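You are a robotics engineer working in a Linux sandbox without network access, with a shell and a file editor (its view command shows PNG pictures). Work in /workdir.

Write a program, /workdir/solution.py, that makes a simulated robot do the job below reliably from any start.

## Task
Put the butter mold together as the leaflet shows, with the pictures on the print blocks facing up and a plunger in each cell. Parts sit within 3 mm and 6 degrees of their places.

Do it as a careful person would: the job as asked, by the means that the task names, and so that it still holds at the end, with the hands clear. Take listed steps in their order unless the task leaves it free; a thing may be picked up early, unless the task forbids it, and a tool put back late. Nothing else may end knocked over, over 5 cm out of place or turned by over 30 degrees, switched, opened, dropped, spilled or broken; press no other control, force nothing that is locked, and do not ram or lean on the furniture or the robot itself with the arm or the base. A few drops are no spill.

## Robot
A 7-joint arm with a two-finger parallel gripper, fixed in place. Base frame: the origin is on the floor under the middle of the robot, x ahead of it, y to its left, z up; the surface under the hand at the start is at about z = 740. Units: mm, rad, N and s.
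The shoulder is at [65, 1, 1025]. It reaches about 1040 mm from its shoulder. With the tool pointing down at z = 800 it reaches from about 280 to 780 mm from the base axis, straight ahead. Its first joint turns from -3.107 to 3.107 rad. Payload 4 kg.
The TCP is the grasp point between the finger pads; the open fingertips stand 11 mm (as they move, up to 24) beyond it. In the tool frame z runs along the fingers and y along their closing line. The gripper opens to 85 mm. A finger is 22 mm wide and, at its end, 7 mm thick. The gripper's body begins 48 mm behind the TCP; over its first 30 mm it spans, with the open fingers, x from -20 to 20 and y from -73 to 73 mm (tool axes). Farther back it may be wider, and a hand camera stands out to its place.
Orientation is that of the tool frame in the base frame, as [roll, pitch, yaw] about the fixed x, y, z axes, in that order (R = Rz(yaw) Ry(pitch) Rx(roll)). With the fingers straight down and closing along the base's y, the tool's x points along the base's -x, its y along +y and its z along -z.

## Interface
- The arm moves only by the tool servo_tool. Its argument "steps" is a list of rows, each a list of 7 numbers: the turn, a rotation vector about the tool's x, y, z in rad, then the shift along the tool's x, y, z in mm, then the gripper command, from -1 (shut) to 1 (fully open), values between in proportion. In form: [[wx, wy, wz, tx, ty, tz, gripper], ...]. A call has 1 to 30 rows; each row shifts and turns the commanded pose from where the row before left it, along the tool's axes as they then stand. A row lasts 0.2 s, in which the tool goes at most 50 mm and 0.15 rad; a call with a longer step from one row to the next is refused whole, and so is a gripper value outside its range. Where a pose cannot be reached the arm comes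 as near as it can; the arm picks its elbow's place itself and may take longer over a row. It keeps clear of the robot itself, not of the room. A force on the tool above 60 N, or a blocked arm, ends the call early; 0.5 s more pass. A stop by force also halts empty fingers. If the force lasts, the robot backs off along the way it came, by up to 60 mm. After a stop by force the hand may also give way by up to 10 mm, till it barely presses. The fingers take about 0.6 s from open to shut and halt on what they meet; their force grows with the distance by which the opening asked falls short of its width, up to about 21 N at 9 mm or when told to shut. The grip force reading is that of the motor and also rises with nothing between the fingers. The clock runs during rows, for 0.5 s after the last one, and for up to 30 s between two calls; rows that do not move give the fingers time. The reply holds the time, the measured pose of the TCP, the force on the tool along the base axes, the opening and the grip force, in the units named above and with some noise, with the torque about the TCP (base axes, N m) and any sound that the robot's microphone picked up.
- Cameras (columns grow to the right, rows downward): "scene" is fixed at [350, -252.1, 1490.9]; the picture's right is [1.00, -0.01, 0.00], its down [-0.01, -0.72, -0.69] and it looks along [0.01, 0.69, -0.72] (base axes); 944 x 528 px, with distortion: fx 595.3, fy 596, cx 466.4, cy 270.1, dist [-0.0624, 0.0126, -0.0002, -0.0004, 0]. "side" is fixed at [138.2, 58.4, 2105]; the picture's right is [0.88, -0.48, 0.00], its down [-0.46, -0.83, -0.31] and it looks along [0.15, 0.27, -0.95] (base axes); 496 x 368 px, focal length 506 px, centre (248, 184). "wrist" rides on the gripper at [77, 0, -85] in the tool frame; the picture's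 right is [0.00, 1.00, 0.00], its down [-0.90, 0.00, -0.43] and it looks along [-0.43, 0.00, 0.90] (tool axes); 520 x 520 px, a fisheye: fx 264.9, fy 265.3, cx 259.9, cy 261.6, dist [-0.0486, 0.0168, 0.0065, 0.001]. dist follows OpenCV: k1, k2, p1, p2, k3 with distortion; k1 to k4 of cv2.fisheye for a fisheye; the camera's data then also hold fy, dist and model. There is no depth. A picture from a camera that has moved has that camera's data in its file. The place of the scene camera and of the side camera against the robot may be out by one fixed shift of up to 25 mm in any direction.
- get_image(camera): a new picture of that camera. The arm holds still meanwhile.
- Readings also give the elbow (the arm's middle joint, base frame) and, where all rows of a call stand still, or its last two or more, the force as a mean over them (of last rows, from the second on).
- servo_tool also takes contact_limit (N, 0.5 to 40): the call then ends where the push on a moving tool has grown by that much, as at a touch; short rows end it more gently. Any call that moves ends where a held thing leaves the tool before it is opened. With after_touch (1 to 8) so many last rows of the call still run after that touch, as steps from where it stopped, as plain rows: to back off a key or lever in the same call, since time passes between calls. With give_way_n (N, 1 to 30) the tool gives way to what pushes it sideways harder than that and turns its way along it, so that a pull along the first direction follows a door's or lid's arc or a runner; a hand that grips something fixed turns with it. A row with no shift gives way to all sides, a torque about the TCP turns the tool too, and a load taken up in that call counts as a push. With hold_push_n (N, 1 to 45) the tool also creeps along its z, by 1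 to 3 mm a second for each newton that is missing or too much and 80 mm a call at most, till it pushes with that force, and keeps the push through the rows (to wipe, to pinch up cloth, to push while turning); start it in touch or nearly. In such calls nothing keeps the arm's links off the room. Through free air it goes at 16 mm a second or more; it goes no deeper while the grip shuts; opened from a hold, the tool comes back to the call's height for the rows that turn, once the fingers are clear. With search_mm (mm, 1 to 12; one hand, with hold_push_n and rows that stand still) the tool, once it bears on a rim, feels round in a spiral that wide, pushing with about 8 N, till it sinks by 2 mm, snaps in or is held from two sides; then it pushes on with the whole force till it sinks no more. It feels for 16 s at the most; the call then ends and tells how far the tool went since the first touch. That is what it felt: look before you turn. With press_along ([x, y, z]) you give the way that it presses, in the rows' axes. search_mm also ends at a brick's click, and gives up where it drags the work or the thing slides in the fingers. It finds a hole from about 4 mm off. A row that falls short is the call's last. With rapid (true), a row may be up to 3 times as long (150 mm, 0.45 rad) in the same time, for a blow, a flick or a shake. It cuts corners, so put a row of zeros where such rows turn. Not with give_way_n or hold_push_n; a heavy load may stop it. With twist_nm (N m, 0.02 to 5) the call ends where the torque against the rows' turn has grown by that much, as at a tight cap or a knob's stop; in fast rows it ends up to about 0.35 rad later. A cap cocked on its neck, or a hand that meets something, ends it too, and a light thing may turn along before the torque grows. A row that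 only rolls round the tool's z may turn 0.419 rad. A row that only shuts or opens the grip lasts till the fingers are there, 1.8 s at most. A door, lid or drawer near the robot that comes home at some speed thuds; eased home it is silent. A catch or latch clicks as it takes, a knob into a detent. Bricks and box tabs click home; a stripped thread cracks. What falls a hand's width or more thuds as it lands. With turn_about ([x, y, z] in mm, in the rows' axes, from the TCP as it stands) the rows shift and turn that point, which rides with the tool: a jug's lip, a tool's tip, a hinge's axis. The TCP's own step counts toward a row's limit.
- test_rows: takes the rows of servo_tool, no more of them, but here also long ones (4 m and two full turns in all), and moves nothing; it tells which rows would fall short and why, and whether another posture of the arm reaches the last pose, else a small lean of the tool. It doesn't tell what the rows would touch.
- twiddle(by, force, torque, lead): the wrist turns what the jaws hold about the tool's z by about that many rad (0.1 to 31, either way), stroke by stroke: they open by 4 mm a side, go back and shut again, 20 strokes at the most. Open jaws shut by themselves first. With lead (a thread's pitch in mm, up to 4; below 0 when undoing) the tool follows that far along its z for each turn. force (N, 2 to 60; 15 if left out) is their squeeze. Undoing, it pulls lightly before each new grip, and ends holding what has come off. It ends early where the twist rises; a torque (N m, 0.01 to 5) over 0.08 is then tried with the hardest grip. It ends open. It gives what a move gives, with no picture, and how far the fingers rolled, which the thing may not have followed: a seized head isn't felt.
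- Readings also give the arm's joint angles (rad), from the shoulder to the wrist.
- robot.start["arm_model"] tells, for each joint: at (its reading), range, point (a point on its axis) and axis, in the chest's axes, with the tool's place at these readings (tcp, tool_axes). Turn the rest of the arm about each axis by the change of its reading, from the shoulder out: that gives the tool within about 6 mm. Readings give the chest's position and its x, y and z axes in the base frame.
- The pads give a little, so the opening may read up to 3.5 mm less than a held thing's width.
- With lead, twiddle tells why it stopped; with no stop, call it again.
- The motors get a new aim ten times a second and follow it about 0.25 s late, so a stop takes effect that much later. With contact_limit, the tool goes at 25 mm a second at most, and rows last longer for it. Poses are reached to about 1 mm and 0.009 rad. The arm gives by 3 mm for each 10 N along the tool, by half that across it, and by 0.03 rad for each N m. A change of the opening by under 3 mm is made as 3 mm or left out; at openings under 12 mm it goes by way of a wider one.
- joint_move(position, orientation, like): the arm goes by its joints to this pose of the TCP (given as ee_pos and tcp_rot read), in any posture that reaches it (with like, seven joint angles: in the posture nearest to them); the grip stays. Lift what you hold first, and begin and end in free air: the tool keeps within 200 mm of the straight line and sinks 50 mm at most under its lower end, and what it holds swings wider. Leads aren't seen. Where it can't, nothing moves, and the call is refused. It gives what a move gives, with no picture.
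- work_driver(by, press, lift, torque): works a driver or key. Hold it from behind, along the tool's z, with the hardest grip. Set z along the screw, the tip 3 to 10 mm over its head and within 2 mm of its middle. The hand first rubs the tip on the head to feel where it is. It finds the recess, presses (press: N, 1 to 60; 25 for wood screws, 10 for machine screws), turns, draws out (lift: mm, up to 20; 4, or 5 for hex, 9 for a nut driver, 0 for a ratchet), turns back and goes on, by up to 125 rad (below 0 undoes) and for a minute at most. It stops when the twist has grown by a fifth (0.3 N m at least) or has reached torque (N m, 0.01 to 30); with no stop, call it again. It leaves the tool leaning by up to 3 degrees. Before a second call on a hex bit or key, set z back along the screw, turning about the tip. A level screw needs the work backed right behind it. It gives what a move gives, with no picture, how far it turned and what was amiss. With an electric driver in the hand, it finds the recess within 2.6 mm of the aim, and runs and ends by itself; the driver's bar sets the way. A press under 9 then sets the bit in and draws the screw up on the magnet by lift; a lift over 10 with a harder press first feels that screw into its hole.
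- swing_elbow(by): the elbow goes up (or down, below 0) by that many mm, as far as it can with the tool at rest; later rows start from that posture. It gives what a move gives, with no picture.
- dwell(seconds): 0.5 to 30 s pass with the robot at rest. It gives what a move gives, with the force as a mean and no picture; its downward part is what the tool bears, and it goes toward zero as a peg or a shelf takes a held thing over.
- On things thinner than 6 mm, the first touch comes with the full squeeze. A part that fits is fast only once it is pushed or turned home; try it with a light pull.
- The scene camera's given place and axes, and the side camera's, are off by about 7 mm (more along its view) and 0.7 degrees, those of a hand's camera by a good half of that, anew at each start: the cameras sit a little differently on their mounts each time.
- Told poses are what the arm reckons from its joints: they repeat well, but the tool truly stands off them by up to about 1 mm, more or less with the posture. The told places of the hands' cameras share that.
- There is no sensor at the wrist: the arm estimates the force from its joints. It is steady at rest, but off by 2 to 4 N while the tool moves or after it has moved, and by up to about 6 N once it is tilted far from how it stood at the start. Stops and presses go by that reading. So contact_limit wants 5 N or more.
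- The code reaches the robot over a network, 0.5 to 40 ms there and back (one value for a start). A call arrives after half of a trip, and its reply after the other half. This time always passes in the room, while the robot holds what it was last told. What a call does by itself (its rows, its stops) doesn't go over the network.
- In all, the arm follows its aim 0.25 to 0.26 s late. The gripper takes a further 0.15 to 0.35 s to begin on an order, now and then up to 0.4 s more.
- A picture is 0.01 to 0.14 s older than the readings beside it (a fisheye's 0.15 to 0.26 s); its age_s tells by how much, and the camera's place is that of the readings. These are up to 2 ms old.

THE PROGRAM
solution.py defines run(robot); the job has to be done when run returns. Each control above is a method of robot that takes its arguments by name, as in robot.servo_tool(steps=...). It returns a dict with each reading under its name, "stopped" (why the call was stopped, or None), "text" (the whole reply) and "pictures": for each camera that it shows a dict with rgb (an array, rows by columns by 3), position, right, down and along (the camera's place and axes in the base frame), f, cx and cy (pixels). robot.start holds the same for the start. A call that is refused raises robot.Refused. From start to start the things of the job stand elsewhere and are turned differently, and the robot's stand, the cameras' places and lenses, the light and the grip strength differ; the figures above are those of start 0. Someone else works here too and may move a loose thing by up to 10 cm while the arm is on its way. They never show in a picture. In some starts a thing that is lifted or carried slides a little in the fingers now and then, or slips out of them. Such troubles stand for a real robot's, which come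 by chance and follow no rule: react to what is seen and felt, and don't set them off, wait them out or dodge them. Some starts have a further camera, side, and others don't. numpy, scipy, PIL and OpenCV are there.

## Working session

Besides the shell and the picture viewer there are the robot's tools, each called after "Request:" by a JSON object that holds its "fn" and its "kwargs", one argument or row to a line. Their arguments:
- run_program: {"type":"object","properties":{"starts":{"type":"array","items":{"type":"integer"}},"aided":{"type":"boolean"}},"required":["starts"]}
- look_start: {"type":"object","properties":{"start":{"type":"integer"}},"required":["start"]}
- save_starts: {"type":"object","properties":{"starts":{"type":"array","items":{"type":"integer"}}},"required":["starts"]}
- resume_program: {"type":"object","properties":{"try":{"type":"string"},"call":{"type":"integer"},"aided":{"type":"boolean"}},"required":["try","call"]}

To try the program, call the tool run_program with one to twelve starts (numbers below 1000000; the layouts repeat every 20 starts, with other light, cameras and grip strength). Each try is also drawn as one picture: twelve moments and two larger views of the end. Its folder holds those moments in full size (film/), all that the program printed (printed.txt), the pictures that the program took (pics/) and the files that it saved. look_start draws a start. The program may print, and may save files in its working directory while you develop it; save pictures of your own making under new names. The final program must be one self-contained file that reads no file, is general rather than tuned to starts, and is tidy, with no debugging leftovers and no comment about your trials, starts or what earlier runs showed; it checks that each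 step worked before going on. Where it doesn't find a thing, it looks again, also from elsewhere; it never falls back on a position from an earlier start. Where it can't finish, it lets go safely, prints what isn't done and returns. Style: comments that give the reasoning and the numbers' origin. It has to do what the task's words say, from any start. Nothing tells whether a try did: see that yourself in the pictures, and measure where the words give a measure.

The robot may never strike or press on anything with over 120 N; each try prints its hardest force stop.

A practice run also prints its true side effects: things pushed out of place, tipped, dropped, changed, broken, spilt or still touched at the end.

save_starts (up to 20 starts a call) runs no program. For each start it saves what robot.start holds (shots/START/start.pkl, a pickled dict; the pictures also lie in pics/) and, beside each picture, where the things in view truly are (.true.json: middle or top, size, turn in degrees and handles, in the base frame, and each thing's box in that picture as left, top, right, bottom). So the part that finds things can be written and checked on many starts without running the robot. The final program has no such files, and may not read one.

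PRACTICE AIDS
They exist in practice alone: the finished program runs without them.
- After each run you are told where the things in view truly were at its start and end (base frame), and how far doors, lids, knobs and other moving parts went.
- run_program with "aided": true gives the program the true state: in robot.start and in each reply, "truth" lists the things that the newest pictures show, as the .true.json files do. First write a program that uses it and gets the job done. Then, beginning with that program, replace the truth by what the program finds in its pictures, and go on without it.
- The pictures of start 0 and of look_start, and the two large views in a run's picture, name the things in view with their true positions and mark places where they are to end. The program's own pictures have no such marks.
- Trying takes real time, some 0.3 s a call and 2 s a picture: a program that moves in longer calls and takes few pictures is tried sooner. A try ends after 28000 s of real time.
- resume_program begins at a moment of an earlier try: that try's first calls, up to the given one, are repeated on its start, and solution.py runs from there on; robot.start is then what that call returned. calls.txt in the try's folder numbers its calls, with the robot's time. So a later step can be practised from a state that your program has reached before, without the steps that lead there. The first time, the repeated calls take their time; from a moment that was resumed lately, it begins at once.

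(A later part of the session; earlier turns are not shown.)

```bash
cd /workdir; cat src/40_bench.py
```

```text
# ---------------------------------------------------------------- what stands on the table

class Bench:
    """What is known of the things on the table, and how they are found in views."""

    def __init__(self, table):
        self.table, self.colour = table, None
        self.base = self.leaflet = self.not_bare = None
        self.trays, self.holders, self.parts, self.failures = [], [], [], []

    def screens(self, but=()):
        """The things that can hide others from the camera."""
        return [thing for thing in [self.leaflet, self.base] + self.parts if thing and thing not in but]

    def obstacles(self, but=()):
        things = [Thing(TABLE, frame((0, 0, self.table))), self.base] + self.trays + self.holders + self.parts
        if self.leaflet:
            things.append(Thing(SHEET_ROOM, self.leaflet.T))
        return [thing for thing in things if thing and thing not in but]

    def loose(self, kind):
        return [part for part in self.parts if part.kind is kind and part.seat is None]

    def seated(self, kind):
        return {part.seat: part for part in self.parts if part.kind is kind and part.seat is not None}

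    def free_seats(self, kind):
        return [index for index in range(len(kind.seats)) if index not in self.seated(kind)]

    def lay_out(self, views, centre, height, half, step, stuff):
        return Map(views, np.array([centre[0], centre[1], self.table + height]), half, step, stuff, self.colour)

    def learn_colour(self, views, centre):
        """The table's colour is the middle one of the greys in the work area."""
        line = np.linspace(-200, 200, 21)
        points = np.array([(centre[0] + x, centre[1] + y, self.table) for x in line for y in line])
        colours = np.concatenate([view.sample(view.project(points)[None])[0][view.shows(points)] for view in views])
        spread = np.ptp(np.log(colours + 4), axis=1)
        self.colour = np.median(colours[spread <= max(0.25, np.quantile(spread, 0.4))], axis=0)

    def spot_base(self, views, centre):
        """The base's rough pose, or None. Its slots score over 0.6 and nothing else scores 0.5."""
        found = self.lay_out(views, centre, 24, 450, 3, "marble").matches(BASE, 24, np.arange(0, np.pi, 0.05), 1)
        return found[0][1] if found and found[0][0] > 0.5 else None

    def find_leaflet(self, views, centre, bearing):
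        yaws = bearing - np.pi / 2 + np.arange(-1, 1, 0.035)
        fits = [fit(SHEET, T @ frame((0, 0, 3), turn((-SHEET_LEAN, 0, 0))), views, [self.base],
                    (8, 5, 1, 0.01, 0.003, 0.03), spreads=(6, 4, 3, 2, 1.5, 1))
                for _, T in self.lay_out(views, centre, 0, 500, 3, "paper").matches(SHEET_FOOT, 1, yaws, 3)]
        T, agreed = max(fits, key=lambda f: f[1], default=(None, 0))
        if agreed > 0.6:
            self.leaflet = Thing(SHEET, T)
        return agreed > 0.6

    def find_trays(self, views, centre):
        """Each tray is the rectangle round the largest patch of its colour."""
        self.trays = []
        for stuff in ("green tray", "red tray"):
            laid = self.lay_out(views, centre, 8, 750, 4, stuff)
            mask = cv2.morphologyEx((laid.like > 0.4).astype(np.uint8), cv2.MORPH_OPEN, np.ones((2, 2)))
            count, labels, sizes, _ = cv2.connectedComponentsWithStats(cv2.dilate(mask, np.ones((9, 9))))
            if count > 1:
                patch = (labels == 1 + sizes[1:, cv2.CC_STAT_AREA].argmax()) & (mask > 0)
                middle, size, degrees = cv2.minAreaRect(laid.points[patch][:, :2].astype(np.float32))
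                if min(size) > 100:
                    self.trays.append(Thing(tray_shape(*size), flat(*middle, self.table, np.radians(degrees))))
        return len(self.trays) == 2

    def find_bare_table(self, views, centre):
        """Keeps the points that aren't sure to be bare table: those of another colour, or beyond trays and leaflet."""
        laid = self.lay_out(views, centre, 0, 600, 5, "table")
        corners = np.vstack([apply(thing.T, thing.shape.points) for thing in self.trays + [self.leaflet]])
        within = np.zeros(laid.like.shape, np.uint8)
        cv2.fillConvexPoly(within, cv2.convexHull(((corners - laid.points[0, 0])[:, :2] / laid.step).astype(np.int32)), 1)
        self.not_bare = cKDTree(laid.points[(laid.like < 0.7) | (within == 0)][:, :2])

    def floors_under(self, footprints):
        """For each row of points, the height of the tray or bare table under them all with 15 mm to spare, or 0."""
        floors = self.table * (self.not_bare.query(footprints)[0].min(1) > 15)
        for tray in self.trays:
            local = (footprints - tray.T[:2, 3]) @ tray.T[:2, :2]
            floors[(np.abs(local) < tray.shape.half - 23).all((1, 2))] = self.table + TRAY_FLOOR
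        return floors

    def failures_near(self, tool):
        """How often a grip with the hand in about this pose has failed."""
        steps = [parts_of(inverse(T) @ tool) for T in self.failures]
        return sum(np.linalg.norm(step[:3]) < 20 and np.linalg.norm(step[3:]) < 0.35 for step in steps)

    def note_holders(self):
        self.holders = [Thing(BOARD_HOLDER if part.kind is BOARDS else DIVIDER_HOLDER, part.T)
                        for part in self.loose(BOARDS) + self.loose(DIVIDERS) if part.T[2, 3] > self.table + 2]

    def missing(self, kind):
        return len(kind.seats) - sum(part.kind is kind for part in self.parts)

    def find_parts(self, views, centre, half):
        """Adds the missing parts that these views show."""
        # A plunger's foot passes for a block, but no block for a plunger: so plungers go first.
        for kind in (BOARDS, PLUNGERS, BLOCKS, DIVIDERS, CLAMPS):
            if not self.missing(kind):
                continue
            laid = self.lay_out(views, centre, kind.level + TRAY_FLOOR - 1, half, 2, kind.stuff)
            yaws = np.arange(0, min(kind.period, np.pi), min(0.11, 5 / kind.shape.half.max()))
            for score, T in laid.matches(kind.shape, kind.level, yaws, 14):
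                if self.missing(kind) and score > 0.3:
                    self.try_part(kind, T, views)

    def try_part(self, kind, T, views):
        """Keeps a match as a part if it is not in another thing's place and all its edges are there."""
        shape, others = kind.shape, self.screens()
        if self.gap_of(shape, shifted(T, 9 * UP)) < -3:
            return
        fits = []
        for flip in np.arange(0, kind.period, np.pi):
            rough = snap(shape, stepped(T, (0, 0, 0, 0, 0, flip)), views, others, level_ranges(shape, 3))
            fits.append(fit(shape, rough, views, others, (3, 3, 3, 0.03, 0.03, 0.05)))
        T, _ = max(fits, key=lambda f: f[1])
        print("   try", kind.name, T[:3, 3], round(evidence(shape, T, views, others), 2)) if VERBOSE else 0  #DBG
        if evidence(shape, T, views, others) > 0.6 and -2.5 < T[2, 3] - self.table < TRAY_FLOOR + 3.5:
            self.add(kind, T, views)

    def settle(self, shape, T, views, others):
        """The pose exactly level on the tray or table, if the views bear that out as well as T; or else T."""
        on_tray = any((np.abs(apply(inverse(tray.T), T[:3, 3])[:2]) < tray.shape.half).all() for tray in self.trays)
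        floor = self.table + TRAY_FLOOR * on_tray
        if abs(T[2, 3] - floor) < 6 and tilt_of(T) < 0.1:
            # Far parts are seen from one side only, so their height is unsure along the sight line.
            sight = T[:3, 3] - np.mean([view.eye for view in views], axis=0)
            level = flat(*(T[:3, 3] + sight * (floor - T[2, 3]) / sight[2]), yaw_of(T))
            level, agreed = fit(shape, level, views, others, (3, 3, 1e-9, 1e-9, 1e-9, 0.05))
            if agreed > agreement(shape, T, views, others) - 0.04:
                return level
        return T

    def seat_of(self, kind, T):
        """The seat that a part at T sits in, or None.

        The walls round a seat hold a part that is down in it to about a millimetre, and one that rests on
        them stands 5 mm higher. So the height decides, and the limits sideways only allow for the measuring.
        """
        middle, limits = kind.shape.bounds[0].mean(0), (4, 4 + BLOCK_PLAY * (kind is BLOCKS), 4)
        for (index, seat), turned in itertools.product(enumerate(kind.seats), kind.turns):
            miss = inverse(self.base.T @ seat @ turned) @ T
            sunk = (apply(miss, kind.shape.skin) - kind.shape.skin)[:, 2]
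            aside = apply(turned, apply(miss, middle) - middle)
            if np.abs(sunk).max() < 2.8 and (np.abs(aside) < limits).all() and np.linalg.norm(parts_of(miss)[3:]) < 0.1:
                return index
        return None

    def doubt_seats(self):
        for part in self.parts:
            part.checked = False

    def unchecked(self):
        """The first kind of which a part was put in since the mold was last looked over, or None."""
        return next((kind for kind in STEPS if not all(part.checked for part in self.seated(kind).values())), None)

    def check_seats(self, views):
        """Drops the parts that are not seen in their seats after all, and returns them.

        A seated part shows over 60 % of its edges and an empty seat mostly under 50 %. Too little is seen
        of a block between two dividers to tell, but it can't leave its cell.
        """
        lost = []
        for part in [part for part in self.parts if part.seat is not None]:
            others = self.screens(but=[part])
            across = BLOCK_PLAY if part.kind is BLOCKS and self.free_seats(BOARDS) else 1.5
            ranges = (1.5, across, 0, 0, 0, 0.05 * (part.kind is PLUNGERS))
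            T = snap(part.shape, part.T, views, others, ranges, frame(R=(inverse(part.T) @ self.base.T)[:3, :3]))
            T, _ = fit(part.shape, T, views, others, (1, 1, 1, 0.02, 0.02, 0.03))
            hits, total = support(part.shape, T, views, others)
            print("   check", part.kind.name, part.seat, parts_of(inverse(part.T) @ T) * MR, hits, total, self.seat_of(part.kind, T))  #DBG
            part.checked = True
            if total > 150 and (hits < 0.52 * total or self.seat_of(part.kind, T) is None):
                lost.append(part)
        self.parts = [part for part in self.parts if part not in lost]
        return lost

    def forget_moved(self, views, centre):
        """Drops the loose parts round a place that are no longer seen where they were."""
        for part in [part for part in self.parts if part.seat is None]:
            if np.linalg.norm((part.T[:3, 3] - centre)[:2]) < 200 + part.shape.half.max():
                others = self.screens(but=[part])
                T, _ = fit(part.shape, part.T, views, others, (2, 2, 1, 0.02, 0.02, 0.03))
                hits, total = support(part.shape, T, views, others)
                if hits > 0.7 * total + 30:
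                    part.T = self.settle(part.shape, T, views, others)
                elif hits < 0.62 * total - 50:
                    print("   forget", part.kind.name, part.T[:3, 3], hits, total)  #DBG
                    self.parts.remove(part)

    def hull(self, views, centre):
        laid = self.lay_out(views, centre, 0, 450, 5, "table")
        labels, _ = ndimage.label(laid.like > 0.7)
        top = np.vstack([laid.points[labels == 1 + np.bincount(labels.ravel(), minlength=2)[1:].argmax()]]
                        + [apply(tray.T, tray.shape.points) for tray in self.trays])
        # The tallest thing to be found is a plunger that stands on the dividers, 160 mm.
        return Hull(views, np.r_[centre[:2] - 220, self.table + 1], (440, 440, 165),
                    self.parts + self.holders + [self.leaflet], [self.obstacles()[0], self.base] + self.trays,
                    ConvexHull(top[:, :2]), self.colour)

    def find_fallen(self, views, centre):
        """Adds the missing parts that these views show, however they lie."""
        while any(self.missing(kind) for kind in STEPS):
            hull, others = self.hull(views, centre), self.screens()
            found = []
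            for kind in filter(self.missing, STEPS):
                for T in self.guesses(kind, hull, views):
                    T, _ = fit(kind.shape, T, views, others, (4, 4, 4, 0.15, 0.15, 0.15), spreads=(5, 4, 3, 2.5, 2, 1.5, 1))
                    print("      cand", kind.name, T[:3, 3], T[2, :3], support(kind.shape, T, views, others), round(evidence(kind.shape, T, views, others), 2), round(self.gap_of(kind.shape, T), 1)) if VERBOSE else 0  #DBG
                    if self.gap_of(kind.shape, T) > -9:
                        found.append((evidence(kind.shape, T, views, others), kind, T))
            sure, kind, T = max(found, key=lambda f: f[0], default=(0, None, None))
            if sure < 0.6:
                return
            self.add(kind, T, views)
            print("   fallen", kind.name, self.parts[-1].T[:3, 3], self.parts[-1].T[2, :3], round(sure, 2), self.parts[-1].level, self.parts[-1].seat)  #DBG

    def guesses(self, kind, hull, views):
        """Rough poses for a missing part: where it fits the hull, and in its free seats, where wood all round hides it from the hull."""
        for lump in hull.lumps:
            for T in hull.matches(kind.shape, lump, 2 if kind is BOARDS else 6):
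                # The hull is too coarse to show a board's grooves and notches.
                yield from [T] + [BOARD.flipped(T, axis) for axis in range(3) if kind is BOARDS]
        for index in self.free_seats(kind):
            T = shifted(self.seat_pose(kind, index), kind.entry / 2 * UP)
            yield snap(kind.shape, T, views, self.screens(), (1, 1, kind.entry / 2 + 1, 0, 0, 0))

    def gap_of(self, shape, T):
        return min(Thing(shape, T).gap(other) for other in self.obstacles())

    def add(self, kind, T, views):
        """Takes note of a part that was seen at T."""
        shape, others = kind.shape, self.screens()
        if kind is BLOCKS:
            # The picture darkens a third of its side's middle, the grain next to none of the other's.
            shares = [ink(shape, pose, views, others) for pose in (T, shape.flipped(T, 0))]
            print("   ink", shares) if VERBOSE else 0  #DBG
            top, bottom = (0.12 if share is None else share for share in shares)
            T = T if top >= bottom else shape.flipped(T, 0)
        part = Part(kind, T)
        part.T = self.settle(shape, part.T, views, others)
        part.seat = self.seat_of(kind, part.T)
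        part.checked = part.seat is not None
        self.parts.append(part)

    def lift_needed(self, part):
        """How far the part has to rise to be clear of all else, or None if something lies on it."""
        others = self.obstacles(but=[part])
        for height in range(10, 120, 10):
            gap = min(Thing(part.shape, shifted(part.T, height * UP)).gap(other) for other in others)
            if gap < -4:
                return None
            if gap > 5 and height >= 20:
                return height
        return None

    def move_mold(self, T):
        """Takes the base to be at T, and the parts in it along with it."""
        for part in self.parts:
            if part.seat is not None:
                part.T = T @ inverse(self.base.T) @ part.T
        self.base.T = T

    def align(self, views, load=()):
        """Measures base and boards in these views, so that the arm's small errors there drop out.

        Returns whether the mold is where it was.
        """
        counts = np.zeros(2)
        for thing, doubt in [(self.base, 0.7)] + [(board, 0.4) for board in self.seated(BOARDS).values()]:
            others = self.screens(but=[thing]) + list(load)
            T, agreed = fit(thing.shape, thing.T, views, others, (doubt, doubt, 0.01, 1e-4, 1e-4, doubt / 200))
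            counts += support(thing.shape, T, views, others)
            print("   " + thing.shape.name, parts_of(inverse(thing.T) @ T) * MR, round(agreed, 2), counts)  #DBG
            if agreed > 0.5 and thing is self.base:
                self.move_mold(T)
            elif agreed > 0.5:
                thing.T = T
        return counts[0] >= 0.5 * counts[1]

    def find_mold(self, views):
        """Follows the mold if it has been moved."""
        was = self.base.T
        if not self.align(views):
            laid = self.lay_out(views, was[:3, 3], 24, 300, 3, "marble")
            for _, T in laid.matches(BASE, 24, yaw_of(was) + np.arange(-0.8, 0.8, 0.03), 4):
                self.move_mold(T)
                self.move_mold(snap(BASE, T, views, self.screens(but=[self.base]), level_ranges(BASE, 5)))
                if self.align(views):
                    return
            self.move_mold(was)

    def seat_pose(self, kind, index):
        """Where the part belongs. Each has under a millimetre of play, so it goes by the parts that guide it."""
        seat, boards = kind.seats[index], self.seated(BOARDS)
        if kind in (BLOCKS, BOARDS) or len(boards) < 2:
            return self.base.T @ seat
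        back = inverse(self.base.T)
        right, left = (apply(back @ boards[i].T, (s * seat[0, 3], 0, 0)) for i, s in enumerate((1, -1)))
        across = left - right
        return self.base.T @ flat(*((left + right) / 2)[:2], seat[2, 3], np.arctan2(-across[0], across[1]))
```

```bash
cd /workdir; cat src/50_plan.py
```

```text
# ---------------------------------------------------------------- planning

def first(answers):
    return next(filter(None, answers), None)


def clearance(tool, opening, obstacles, load=None):
    """How near the hand, and the load (a thing posed in the tool's frame), come to the obstacles."""
    bodies = [Thing(hand_shape(int(round(opening))), tool)] + ([Thing(load.shape, tool @ load.T)] if load else [])
    return min(body.gap(obstacle) for body in bodies for obstacle in obstacles)


# The fingers open this much wider than the part to take it and to let it go.
PICK_ROOM, RELEASE_ROOM = 12, 7
# A part waits this far over its entry while the hand looks, and that much higher for the look before.
HOVER, LOOK_STEP = 10, 22


def strain(arm, tool):
    """How awkward the arm's posture is, or None where it can't take it."""
    if not arm.reaches(tool):
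        return None
    q = arm.joints(tool)
    lean = np.arccos(min(-tool[2, 2], 1))
    lean = 0.5 * lean + 2 * max(lean - 0.8, 0) ** 2 + 0.1 * (tool[2, 0] < -0.1)
    return lean + max(0.7 - q[3], 0) + 2 * max(0.45 - q[5], 0) + max(abs(q[6]) - 2.4, 0) + max(abs(q[4]) - 0.8, 0)


def tightness(arm, grip, T, room, rise, obstacles):
    """The cost of how near the hand comes to things at the part's pose T, or None where that is not safe.

    The open hand comes or goes along its own axis, and the shut one straight up or down by rise.
    """
    hold = T @ grip.tool
    if clearance(hold, grip.width + room, obstacles) < 1.2:
        return None
    back = grip.drawn_back(T)
    if not (arm.reaches(back) and arm.reaches(shifted(hold, (rise + 15) * UP))):
        return None
    poses = [(shifted(hold, u * (back - hold)[:3, 3]), grip.width + room) for u in (0, 0.25, 0.6, 1)]
    poses += [(shifted(hold, u * rise * UP), grip.width) for u in (0, 0.4, 1)]
    least = 25.0
    for pose, opening in poses:
        least = min(least, clearance(pose, opening, obstacles))
        if least < 1.2:
            return None
    return 0.15 * max(2.5 - least, 0)


class Goal:
    """A pose to put a part in: a seat, with its index and the part's turn in it, or else a free spot."""

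    def __init__(self, T, seat=None, turned=None, cost=0.0):
        self.T, self.seat, self.turned, self.cost = T, seat, turned, cost


def transfers(arm, bench, part, approaches, goals):
    """Yields the ways to take the part to one of the goals as (cost, part, grip, goal), the best first.

    The hand holds the part in the same way at both ends. The goals have to share their tilt.
    """
    obstacles = bench.obstacles(but=[part])

    def firmest(approach):
        """The first of its grips that there is room for, with the cost of taking the part so."""
        ends = [(part.T, bench.table), (goals[0].T, apply(goals[0].T, part.shape.skin)[:, 2].min())]
        corners = np.array([corner for b in hand_boxes(approach.width) for corner in itertools.product(*b.T)])
        for grip in approach.grips:
            if all(apply(T @ grip.tool, corners)[:, 2].min() > floor + 1.2 for T, floor in ends):
                cost = tightness(arm, grip, part.T, PICK_ROOM, 20, obstacles)
                if cost is not None and grip.fits:
                    return grip, cost + grip.cost + bench.failures_near(part.T @ grip.tool)
        return None, None

    # The cheap tests come first, and each further one can only raise a choice's cost.
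    choices, order, picks = [], itertools.count(), {}
    for approach in approaches if goals else []:
        start = part.T @ approach.tool
        to_take = strain(arm, start) if max(start[2, 2], (goals[0].T @ approach.tool)[2, 2]) < -0.25 else None
        for goal in goals if to_take is not None else []:
            end = goal.T @ approach.tool
            to_put = strain(arm, end)
            if to_put is not None:
                cost = goal.cost + to_take + to_put + 0.03 * abs(arm.wrist(end) - arm.wrist(start))
                heapq.heappush(choices, (cost, next(order), "pick", approach, goal))
    while choices:
        cost, _, test, hold, goal = heapq.heappop(choices)
        if test == "pick":
            if hold not in picks:
                picks[hold] = firmest(hold)
            (hold, more), test = picks[hold], "put"
        elif test == "put":
            rise = HOVER + (0 if goal.seat is None else part.kind.entry)
            more, test = tightness(arm, hold, goal.T, RELEASE_ROOM, rise, obstacles), None
        else:
            yield cost, part, hold, goal
            continue
        if more is not None:
            heapq.heappush(choices, (cost + more, next(order), test, hold, goal))


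def free_spots(arm, bench, part, rest):
    """Goals where the part, turned by rest from upright, can be set down: for each yaw the nearest few at an easy reach."""
    shape = part.shape
    middle = shape.bounds[0].mean(0)
    outline = apply(frame(R=rest), shape.skin - middle)
    others = [thing for thing in bench.obstacles(but=[part])[1:] if thing not in bench.trays]
    taken = cKDTree(np.vstack([apply(thing.T, thing.shape.skin)[:, :2] for thing in others]))
    line = np.arange(-500, 500, 20)
    spots = bench.base.T[:2, 3] + np.array(list(itertools.product(line, line)))
    costs = (np.abs(np.linalg.norm(spots - arm.shoulder[:2], axis=1) - 520) / 400
             + np.linalg.norm(spots - part.middle[:2], axis=1) / 1000
             + np.maximum(90 - taken.query(spots)[0], 0) / 200)
    spots, costs = spots[np.argsort(costs)[:1200]], np.sort(costs)
    goals = []
    for yaw in ALL_ROUND:
        footprints = spots[:, None] + apply(flat(0, 0, 0, yaw), outline[::len(outline) // 30])[:, :2]
        floors, found = bench.floors_under(footprints), []
        for i in np.nonzero((floors > 0) & (taken.query(footprints)[0].min(1) > 20))[0]:
            if len(found) < 4 and all(np.linalg.norm(spots[i] - spots[j]) > 70 for j in found):
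                T = flat(*spots[i], floors[i] - outline[:, 2].min(), yaw) @ frame(-rest @ middle, rest)
                if min(Thing(shape, T).gap(other) for other in others) > 15:
                    found.append(i)
                    goals.append(Goal(T, cost=costs[i]))
    return goals


def seat_goals(bench, part):
    """Goals for the part's free seats, but for those that a loose part lies in the way of."""
    kind = part.kind
    loose = [other for other in bench.parts if other.seat is None and other is not part]
    goals = []
    for index in bench.free_seats(kind):
        seat = bench.seat_pose(kind, index)
        if all(Thing(kind.shape, shifted(seat, h * UP)).gap(other) > 0 for other in loose for h in range(0, kind.entry + 20, 10)):
            goals += [Goal(seat @ turned, index, turned) for turned in kind.turns]
    return goals


def has_routes(arm, bench, part, grip, goal):
    """Whether the empty hand gets to the part, and the full one to the goal."""
    rise = HOVER + LOOK_STEP + (0 if goal.seat is None else part.kind.entry)
    lifted, over = (shifted(T @ grip.tool, h * UP) for T, h in ((part.T, bench.lift_needed(part) or 30), (goal.T, rise)))
    return (plan_route(arm, arm.aim, grip.drawn_back(part.T), grip.width + PICK_ROOM, bench.obstacles())
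            and plan_route(arm, lifted, over, grip.width, bench.obstacles(but=[part]), Thing(part.shape, inverse(grip.tool))))


def plan_seating(arm, bench, parts):
    """The best (part, grip, goal) that puts one of the parts into a seat, or None."""
    ways = heapq.merge(*(transfers(arm, bench, part, part.kind.grips, seat_goals(bench, part)) for part in parts),
                       key=lambda way: way[0])
    return next((way[1:] for way in itertools.islice(ways, 8) if has_routes(arm, bench, *way[1:])), None)


def plan_relay(arm, bench, part, stages, leads_on):
    """The best (part, grip, goal) that sets the part down in a rest of one of these stages, or None.

    leads_on(stage) is asked with the part at the goal, and says whether that is of any use.
    """
    kind = part.kind
    for stage in stages:
        ways = heapq.merge(*(transfers(arm, bench, part, kind.grips + kind.approaches, free_spots(arm, bench, part, rest))
                             for rest in kind.rests[stage]), key=lambda way: way[0])
        tried = []
        for _, _, grip, goal in ways:
            # A goal that is turned much like one that failed would most likely fail too.
            if not any(np.linalg.norm(parts_of(inverse(T) @ goal.T)[3:]) < 0.5 for T in tried):
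                tried.append(goal.T)
                if has_routes(arm, bench, part, grip, goal) and supposing(part, goal.T, lambda: leads_on(stage)):
                    return part, grip, goal
            if len(tried) == 8:
                break
    return None


def supposing(part, T, question):
    """The answer to a question with the part at T."""
    was, part.T = part.T, Part(part.kind, T).T
    answer = question()
    part.T = was
    return answer


def plan_step(arm, bench, part, stages=None):
    """The first of the handlings that get the part into a seat, each in a rest nearer to upright; or None."""
    stages = len(part.kind.rests) if stages is None else stages
    return (plan_seating(arm, bench, [part])
            or plan_relay(arm, bench, part, range(stages), lambda stage: plan_step(arm, bench, part, stage)))


def plan_drag(arm, bench, part):
    """The shut hand's pose on a flat part, and a shift that brings the part nearer and into the open; or None."""
    obstacles = bench.obstacles(but=[part])
    points = apply(part.T, part.shape.skin)
    top = np.r_[apply(part.T, part.shape.boxes[0].mean(0))[:2], points[:, 2].max()]
    if np.ptp(points[:, 2]) > 25:
        return None
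    bearing = arm.bearing(top)
    shifts = []
    for angle, far in itertools.product(ALL_ROUND, (40, 70, 100)):
        shift = far * np.array([np.cos(angle), np.sin(angle), 0])
        way = [Thing(part.shape, shifted(part.T, u * shift + 2 * UP)) for u in np.linspace(0.2, 1, 5)]
        if np.cos(angle - bearing) < 0.2 and all(step.gap(obstacle) > 1 for step in way for obstacle in obstacles):
            room = min(way[-1].gap(thing, 80) for thing in bench.screens(but=[part]))
            shifts.append((max(np.linalg.norm((top + shift - arm.shoulder)[:2]), 650) - room + 0.1 * far, shift))
    corners = np.array([(x, y, fingertip(0)) for x in (-11, 11) for y in (-7, 7)])
    tools = []
    for lean, aside, heading in itertools.product((0, 0.25, 0.5, 0.75), (0, -0.5, 0.5), ALL_ROUND):
        tilt = turn(lean * np.array([np.sin(bearing + aside), -np.cos(bearing + aside), 0]))
        R = tilt @ hand_pose(top, heading)[:3, :3]
        lowest = min(corners @ R.T, key=lambda corner: corner[2]) if lean else R @ corners.mean(0)
        tools.append(frame(top - lowest, R))
    tools = sorted((tool for tool in tools if arm.reaches(tool)), key=lambda tool: strain(arm, tool))
    for (_, shift), tool in itertools.product(sorted(shifts, key=lambda s: s[0])[:6], tools):
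        poses = [shifted(tool, u * shift + h * UP) for u, h in ((0, 0), (0, 25), (0.5, 0), (1, 0), (1, 25))]
        if all(arm.reaches(T) and clearance(T, 0, obstacles) > 5 for T in poses):
            return tool, shift
    return None


def plan_route(arm, start, goal, opening, obstacles, load=None):
    """Waypoints from start to goal, or None.

    A held part may slide down by as much as it reaches between the fingers, and still has to pass
    over everything. Only at the end of the arm's reach will less room do.
    """
    held = min(fingertip(opening) - apply(load.T, load.shape.skin)[:, 2].min(), 28) if load else 0
    return first(lowest_route(arm, start, goal, opening, obstacles, load, sag) for sag in sorted({held, held / 2, 0})[::-1])


def lowest_route(arm, start, goal, opening, obstacles, load, sag):
    """The lowest route on which hand and load would be safe even if they hung lower by sag, or None.

    The hand rises, crosses and comes down. Where the leaflet or the reach is in the way of that,
    it first draws back towards the robot.
    """
    def drawn_back(T, by):
        bearing = arm.bearing(T[:3, 3])
        return shifted(T, -by * np.array([np.cos(bearing), np.sin(bearing), 0]))

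    def safe(a, b, margin):
        poses = arm.path(a, b, speed=0.5)
        poses = poses[len(poses) // 2:] + poses[:len(poses) // 2]
        sags = {0} if np.allclose(a[:2], b[:2]) else {0, sag}
        return (all(arm.reaches(T, easy=True) for T in poses)
                and all(clearance(shifted(T, -down * UP), opening, obstacles, load) >= margin
                        for down in sorted(sags)[::-1] for T in poses))

    rooms = [min(clearance(T, opening, obstacles, load) - 1, 9) for T in (start, goal)]
    if safe(start, goal, 15):
        return [goal]
    lowest = max(start[2, 3], goal[2, 3])
    tries = itertools.product((0, 15, 30, 50, 75, 110, 160, 230), *[(0, 50, 110, 190)] * 2)
    checked = {}
    for lift, *backs in sorted(tries, key=lambda t: t[0] + 0.4 * (t[1] + t[2])):
        legs = []
        for end, (T, back) in enumerate(zip((start, goal), backs)):
            top = shifted(T, (lowest + lift - T[2, 3]) * UP)
            if (end, lift, back) not in checked:
                far = drawn_back(top, back)
                ways = [[top, far], [far]] + [[shifted(T, h * UP), far] for h in (25, 60)] if back else [[top]]
                checked[end, lift, back] = next(
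                    (way for way in ways if all(safe(a, b, rooms[end]) for a, b in zip([T] + way, way))), None)
            legs.append(checked[end, lift, back])
        if legs[0] and legs[1] and safe(legs[0][-1], legs[1][-1], 9):
            return legs[0] + legs[1][::-1] + [goal]
    return None
```

```bash
cd /workdir; sed -n 1,270p src/60_job.py
```

```text
# ---------------------------------------------------------------- the job

TABLE_HEIGHT = 740.0
NUDGES = [(0, 0), (0, 0), (0.8, 0), (-0.8, 0), (0, 0.7), (0, -0.7), (1.5, 0.5), (-1.5, -0.5), (0.5, -1.3), (-0.5, 1.3)]


class Unfinished(Exception):
    """The job can't go on."""


class Hitch(Exception):
    """A step went wrong, and the things round a place have to be looked at anew."""

    def __init__(self, what, where):
        super().__init__(what)
        self.where = np.array(where)


class Job:
    def __init__(self, robot):
        self.robot, self.arm = robot, Arm(robot)
        self.bench = Bench(TABLE_HEIGHT)
        self.mount = MOUNT
        # The part between the fingers, its grip, and its pose in the tool frame.
        self.held = self.grip = self.in_hand = None

    # ---- moving and looking

    def look(self):
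        picture = self.robot.get_image(camera="wrist")["pictures"]["wrist"]
        return View(picture, self.arm.pose @ self.mount, self.arm.pose, self.arm.width)

    def move(self, *goals, speed=1.0):
        stop = self.arm.move(*goals, speed=speed)
        self.check_hold()
        if stop:
            print("   move stop:", stop, self.arm.reply["joint angles"])  #DBG
            raise Hitch("the arm was held up", self.arm.pose[:3, 3])

    def rise(self, by):
        self.move(shifted(self.arm.aim, by * UP), speed=0.5)

    def travel(self, goal):
        load = Thing(self.held.shape, self.in_hand) if self.held else None
        route = plan_route(self.arm, self.arm.aim, goal, self.arm.width, self.bench.obstacles(), load)
        if route is None:
            raise Hitch("there is no safe way for the hand", goal[:3, 3])
        self.move(*route)

    def withdraw(self):
        """Takes the empty hand up to a high pose, if there is a safe way. Returns that pose."""
        arm = self.arm
        high = self.high_pose(arm.bearing(arm.pose[:3, 3]))
        arm.move(*plan_route(arm, arm.aim, high, arm.width, self.bench.obstacles()) or [])
        return high

    def straighten(self):
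        """Brings the empty arm into the posture with the elbow up; if need be by its joints, over the leaflet's top."""
        if not self.arm.raise_elbow():
            high = self.withdraw()
            if self.arm.pose[2, 3] > high[2, 3] - 20:
                self.arm.unfold(high)

    def check_hold(self):
        if self.held and (not self.grip.keeps(self.arm.width) or "left the tool" in (self.arm.reply["stopped"] or "")):
            part, self.held = self.held, None
            self.bench.doubt_seats()
            raise Hitch("a %s slipped out" % part.kind.name, (self.arm.pose @ self.in_hand)[:3, 3])

    def viewpoint(self, target, height, swing=0.0, lean=0.0, back=0.0):
        """A pose with the TCP this high over the table and back from the target, the camera turned by swing; or None.

        The hand stays nearer to the robot, or higher, where reach or room ask for it.
        """
        bearing = self.arm.bearing(target)
        outward, heading = (np.array([np.cos(a), np.sin(a), 0]) for a in (bearing, bearing + swing))
        obstacles = self.bench.obstacles()
        for higher, nearer in sorted(itertools.product(range(0, 200, 30), range(-195, 400, 15)),
                                     key=lambda step: step[0] + abs(step[1])):
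            p = np.r_[target[:2], self.bench.table + height + higher] - back * heading - nearer * outward
            T = hand_pose(p, self.arm.bearing(p) + swing, lean)
            if self.arm.reaches(T) and clearance(T, self.arm.width, obstacles) > 20:
                return T
        return None

    def look_at(self, target, *viewpoints):
        """Views of the target from those of the viewpoints that there is a safe way to."""
        arm, views = self.arm, []
        for viewpoint in viewpoints:
            T = self.viewpoint(target, *viewpoint)
            route = T is not None and plan_route(arm, arm.aim, T, arm.width, self.bench.obstacles())
            if route:
                self.move(*route)
                views.append(self.look())
        if len(views) < len(viewpoints) / 2:
            raise Hitch("there is no place to look from", target)
        return views

    # ---- finding things

    def overview(self, bearing):
        """Three views from above the leaflet's top (270 mm), which together show a metre of the table."""
        views = []
        for b in bearing + np.array([0, -0.45, 0.45]):
            self.travel(self.high_pose(b))
            views.append(self.look())
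        return views

    def high_pose(self, bearing):
        p = self.arm.shoulder + 430 * np.array([np.cos(bearing), np.sin(bearing), 0])
        return hand_pose((p[0], p[1], self.bench.table + 350), bearing, 0.35)

    def find_bench(self):
        """Finds base, leaflet and trays, and the wrist camera's true mount."""
        arm, bench = self.arm, self.bench
        # The scene camera is aimed at the work, so the search begins where its axis meets the table.
        scene = self.robot.start["pictures"]["scene"]
        eye, along = np.array(scene["position"]), np.array(scene["along"])
        ahead = arm.bearing(eye + along * (bench.table - eye[2]) / along[2])
        arm.move(shifted(arm.pose, max(bench.table + 350 - arm.pose[2, 3], 0) * UP))
        arm.unfold(self.high_pose(ahead))
        for bearing in ahead + np.array([0, 0.3, -0.3, 0.7, -0.7]):
            views = self.overview(bearing)
            centre = arm.shoulder + 560 * np.array([np.cos(bearing), np.sin(bearing), 0])
            bench.learn_colour(views, centre)
            T = bench.spot_base(views, centre)
            if T is None:
                continue
            bench.base = Thing(BASE, T)
            if not bench.find_leaflet(views, T[:3, 3], arm.bearing(T[:3, 3])):
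                continue
            # Turns and leans of the hand tell the mount's error apart from the base's place.
            close = self.look_at(T[:3, 3], (160, -2.6, 0, 40), (150, -1.3, -0.25, 80), (140, -1.3, 0.45, -20),
                                 (100, 0.4, 0, 20), (140, 1.3, 0.45, -20), (160, 2.6, 0, 40), (200, 0, 0, 40))
            self.mount, bench.base.T = calibrate(BASE, T, views + close)
            bench.table = bench.base.T[2, 3]
            print("base", bench.base.T[:3, 3], np.degrees(yaw_of(bench.base.T)), "mount", self.mount[:3, 3] - MOUNT[:3, 3], np.array([agreement(BASE, bench.base.T, [view], ()) for view in close]))  #DBG
            if (min(agreement(BASE, bench.base.T, [view], ()) for view in close) > 0.7
                    and bench.find_leaflet(views + close[-1:], T[:3, 3], arm.bearing(T[:3, 3]))
                    and bench.find_trays(views, T[:3, 3])):
                bench.find_bare_table(views, T[:3, 3])
                return
        raise Unfinished("the base, the leaflet or a tray was not found")

    def find_all_parts(self):
        bench = self.bench
        for tray in bench.trays:
            views = self.look_at(tray.T[:3, 3], (220, 0, 0.25, 60), (210, 1.4), (210, 0, 0, 90), (210, -1.4))
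            bench.find_parts(views, tray.T[:3, 3], 330)
        bench.note_holders()
        print("missing", [bench.missing(kind) for kind in STEPS])  #DBG

    def look_round(self, centre):
        """Slanting views of a place from all sides, and one from above."""
        return self.look_at(centre, (150, -1.3, 0.45, 170), (150, -0.9, -0.15, -20), (150, 0, 0, -20), (160, 0, 0, 80),
                            (150, 0, 0.45, 190), (150, 0.9, -0.15, -20), (150, 1.3, 0.45, 170))

    def search(self, where):
        """Finds out what became of the parts round a place, and looks elsewhere for any that are still missing."""
        arm, bench = self.arm, self.bench
        arm.set_opening(85)
        self.straighten()
        places = [thing.T[:3, 3] for thing in [bench.base] + bench.trays]
        places.sort(key=lambda place: np.linalg.norm(place - where))
        beyond = [arm.shoulder + 1.35 * (place - arm.shoulder) for place in places]
        for centre in [where] + places + beyond:
            self.explore(self.look_round(centre), centre)
            print("   missing", [bench.missing(kind) for kind in STEPS], "call", len(REC.log))  #DBG
            if not any(bench.missing(kind) for kind in STEPS):
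                return

    def explore(self, views, centre):
        self.bench.find_mold(views)
        self.bench.forget_moved(views, centre)
        self.bench.find_fallen(views, centre)
        self.bench.find_parts(views, centre, 250)

    def inspect(self):
        """Looks the mold over from four sides. Parts that don't sit in their seats count as loose again."""
        bench = self.bench
        self.arm.set_opening(85)
        views = self.look_at(bench.base.T[:3, 3], (170, -1.4, 0, 10), (170, 0), (160, 0, 0.3, 150), (170, 1.4, 0, 10))
        if not bench.align(views):
            raise Hitch("the mold has moved", bench.base.T[:3, 3])
        for part in bench.check_seats(views):
            raise Hitch("a %s is not in its seat" % part.kind.name, part.middle)

    # ---- taking and letting go

    def refit(self, part, views):
        """Measures a part anew. Returns whether it is still about where it was."""
        others = self.bench.screens(but=[part])
        if part.level:
            T = snap(part.shape, part.T, views, others, level_ranges(part.shape, 4))
            T, agreed = fit(part.shape, T, views, others, (3, 3, 0.15, 1e-9, 1e-9, 0.05))
        else:
            T, agreed = fit(part.shape, part.T, views, others, (0.7, 0.7, 0.7, 0.01, 0.01, 0.01))
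        print("   refit", parts_of(inverse(part.T) @ T) * MR, round(agreed, 2))  #DBG
        if agreed > 0.5:
            part.T = T
        return agreed > 0.5

    def take(self, part, grip):
        arm = self.arm
        self.straighten()
        arm.set_opening(min(grip.width + PICK_ROOM, (arm.grip + 1) * 42.5))
        self.travel(grip.drawn_back(part.T))
        arm.set_opening(grip.width + PICK_ROOM)
        above = self.look()
        if not self.refit(part, [above]):
            raise Hitch("a %s is not where it was" % part.kind.name, part.middle)
        self.move(part.T @ grip.tool @ frame((0, 0, -20)))
        arm.press(part.T @ grip.tool, 8)
        if np.linalg.norm((part.T @ grip.tool - arm.pose)[:3, 3]) < 3 and self.refit(part, [above, self.look()]):
            if np.linalg.norm((part.T @ grip.tool - arm.pose)[:3, 3]) > 1:
                arm.press(part.T @ grip.tool, 8)
            # The pads square the part up across the closing line; along them it stays as it stood.
            offset = parts_of(inverse(arm.pose @ inverse(grip.tool) @ grip.pads) @ part.T @ grip.pads)
            arm.set_opening(0)
            print("   offset", offset * MR, "width", arm.width, arm.reply["grip_force"], arm.reply["force"])  #DBG
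            if grip.keeps(arm.width):
                self.held, self.grip = part, grip
                offset *= (1, 0, 1, 0, 1, grip.on_peg)
                self.in_hand = stepped(inverse(grip.tool) @ grip.pads, offset) @ inverse(grip.pads)
                self.bench.parts.remove(part)
                self.rise(self.bench.lift_needed(part) or 30)
                return
            arm.set_opening(grip.width + PICK_ROOM)
        self.move(grip.drawn_back(part.T))
        raise Hitch("a %s could not be gripped" % part.kind.name, part.middle)

    def let_go(self, T):
        """Releases the part, which stands at T, and draws the hand back. Returns the part."""
        part, self.held = Part(self.held.kind, T), None
        self.bench.parts.append(part)
        self.arm.set_opening(self.arm.width + RELEASE_ROOM)
        back = self.grip.drawn_back(T) - T @ self.grip.tool
        self.move(shifted(self.arm.aim, back[:3, 3]), speed=0.5)
        return part

    def hover(self, T, height, knocked):
        """Brings the held part over T and measures how it sits in the hand. Returns the view from there."""
        goal = shifted(T @ inverse(self.in_hand), height * UP)
        if np.linalg.norm((goal - self.arm.aim)[:2, 3]) > 15 or np.linalg.norm(parts_of(inverse(goal) @ self.arm.aim)[3:]) > 0.3:
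            self.travel(shifted(goal, LOOK_STEP * UP))
        else:
            self.move(shifted(self.arm.aim, max(goal[2, 3] - self.arm.aim[2, 3], 0) * UP), shifted(goal, LOOK_STEP * UP))
        higher = self.look()
        # The part may have slid down since it was taken, so the hand feels its way.
        self.arm.press(goal, 8)
        self.move()
        view = self.look()
        self.measure_in_hand(view.shared_with(higher), knocked)
        return view

    def measure_in_hand(self, view, knocked):
        """The part can sink and swivel between the pads, and roll about its peg, but not move across them.

        One picture tells a shift along the sight line poorly, so the part is taken to sit as
        before unless a slide, or else any such move, is clearly borne out.
        """
        shape, others = self.held.shape, self.bench.screens()
        before = view.tool @ self.in_hand
        pads = before @ self.grip.pads
        pivot = stepped(self.grip.pads, (0, 0, 0, 0, np.arctan2(pads[2, 0], pads[2, 2]), 0))
        roll = 0.13 * self.grip.on_peg
        best = None
        # Each guess: how far the part has sunk, the ranges round that, the doubt then, and the edge points it must gain.
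```

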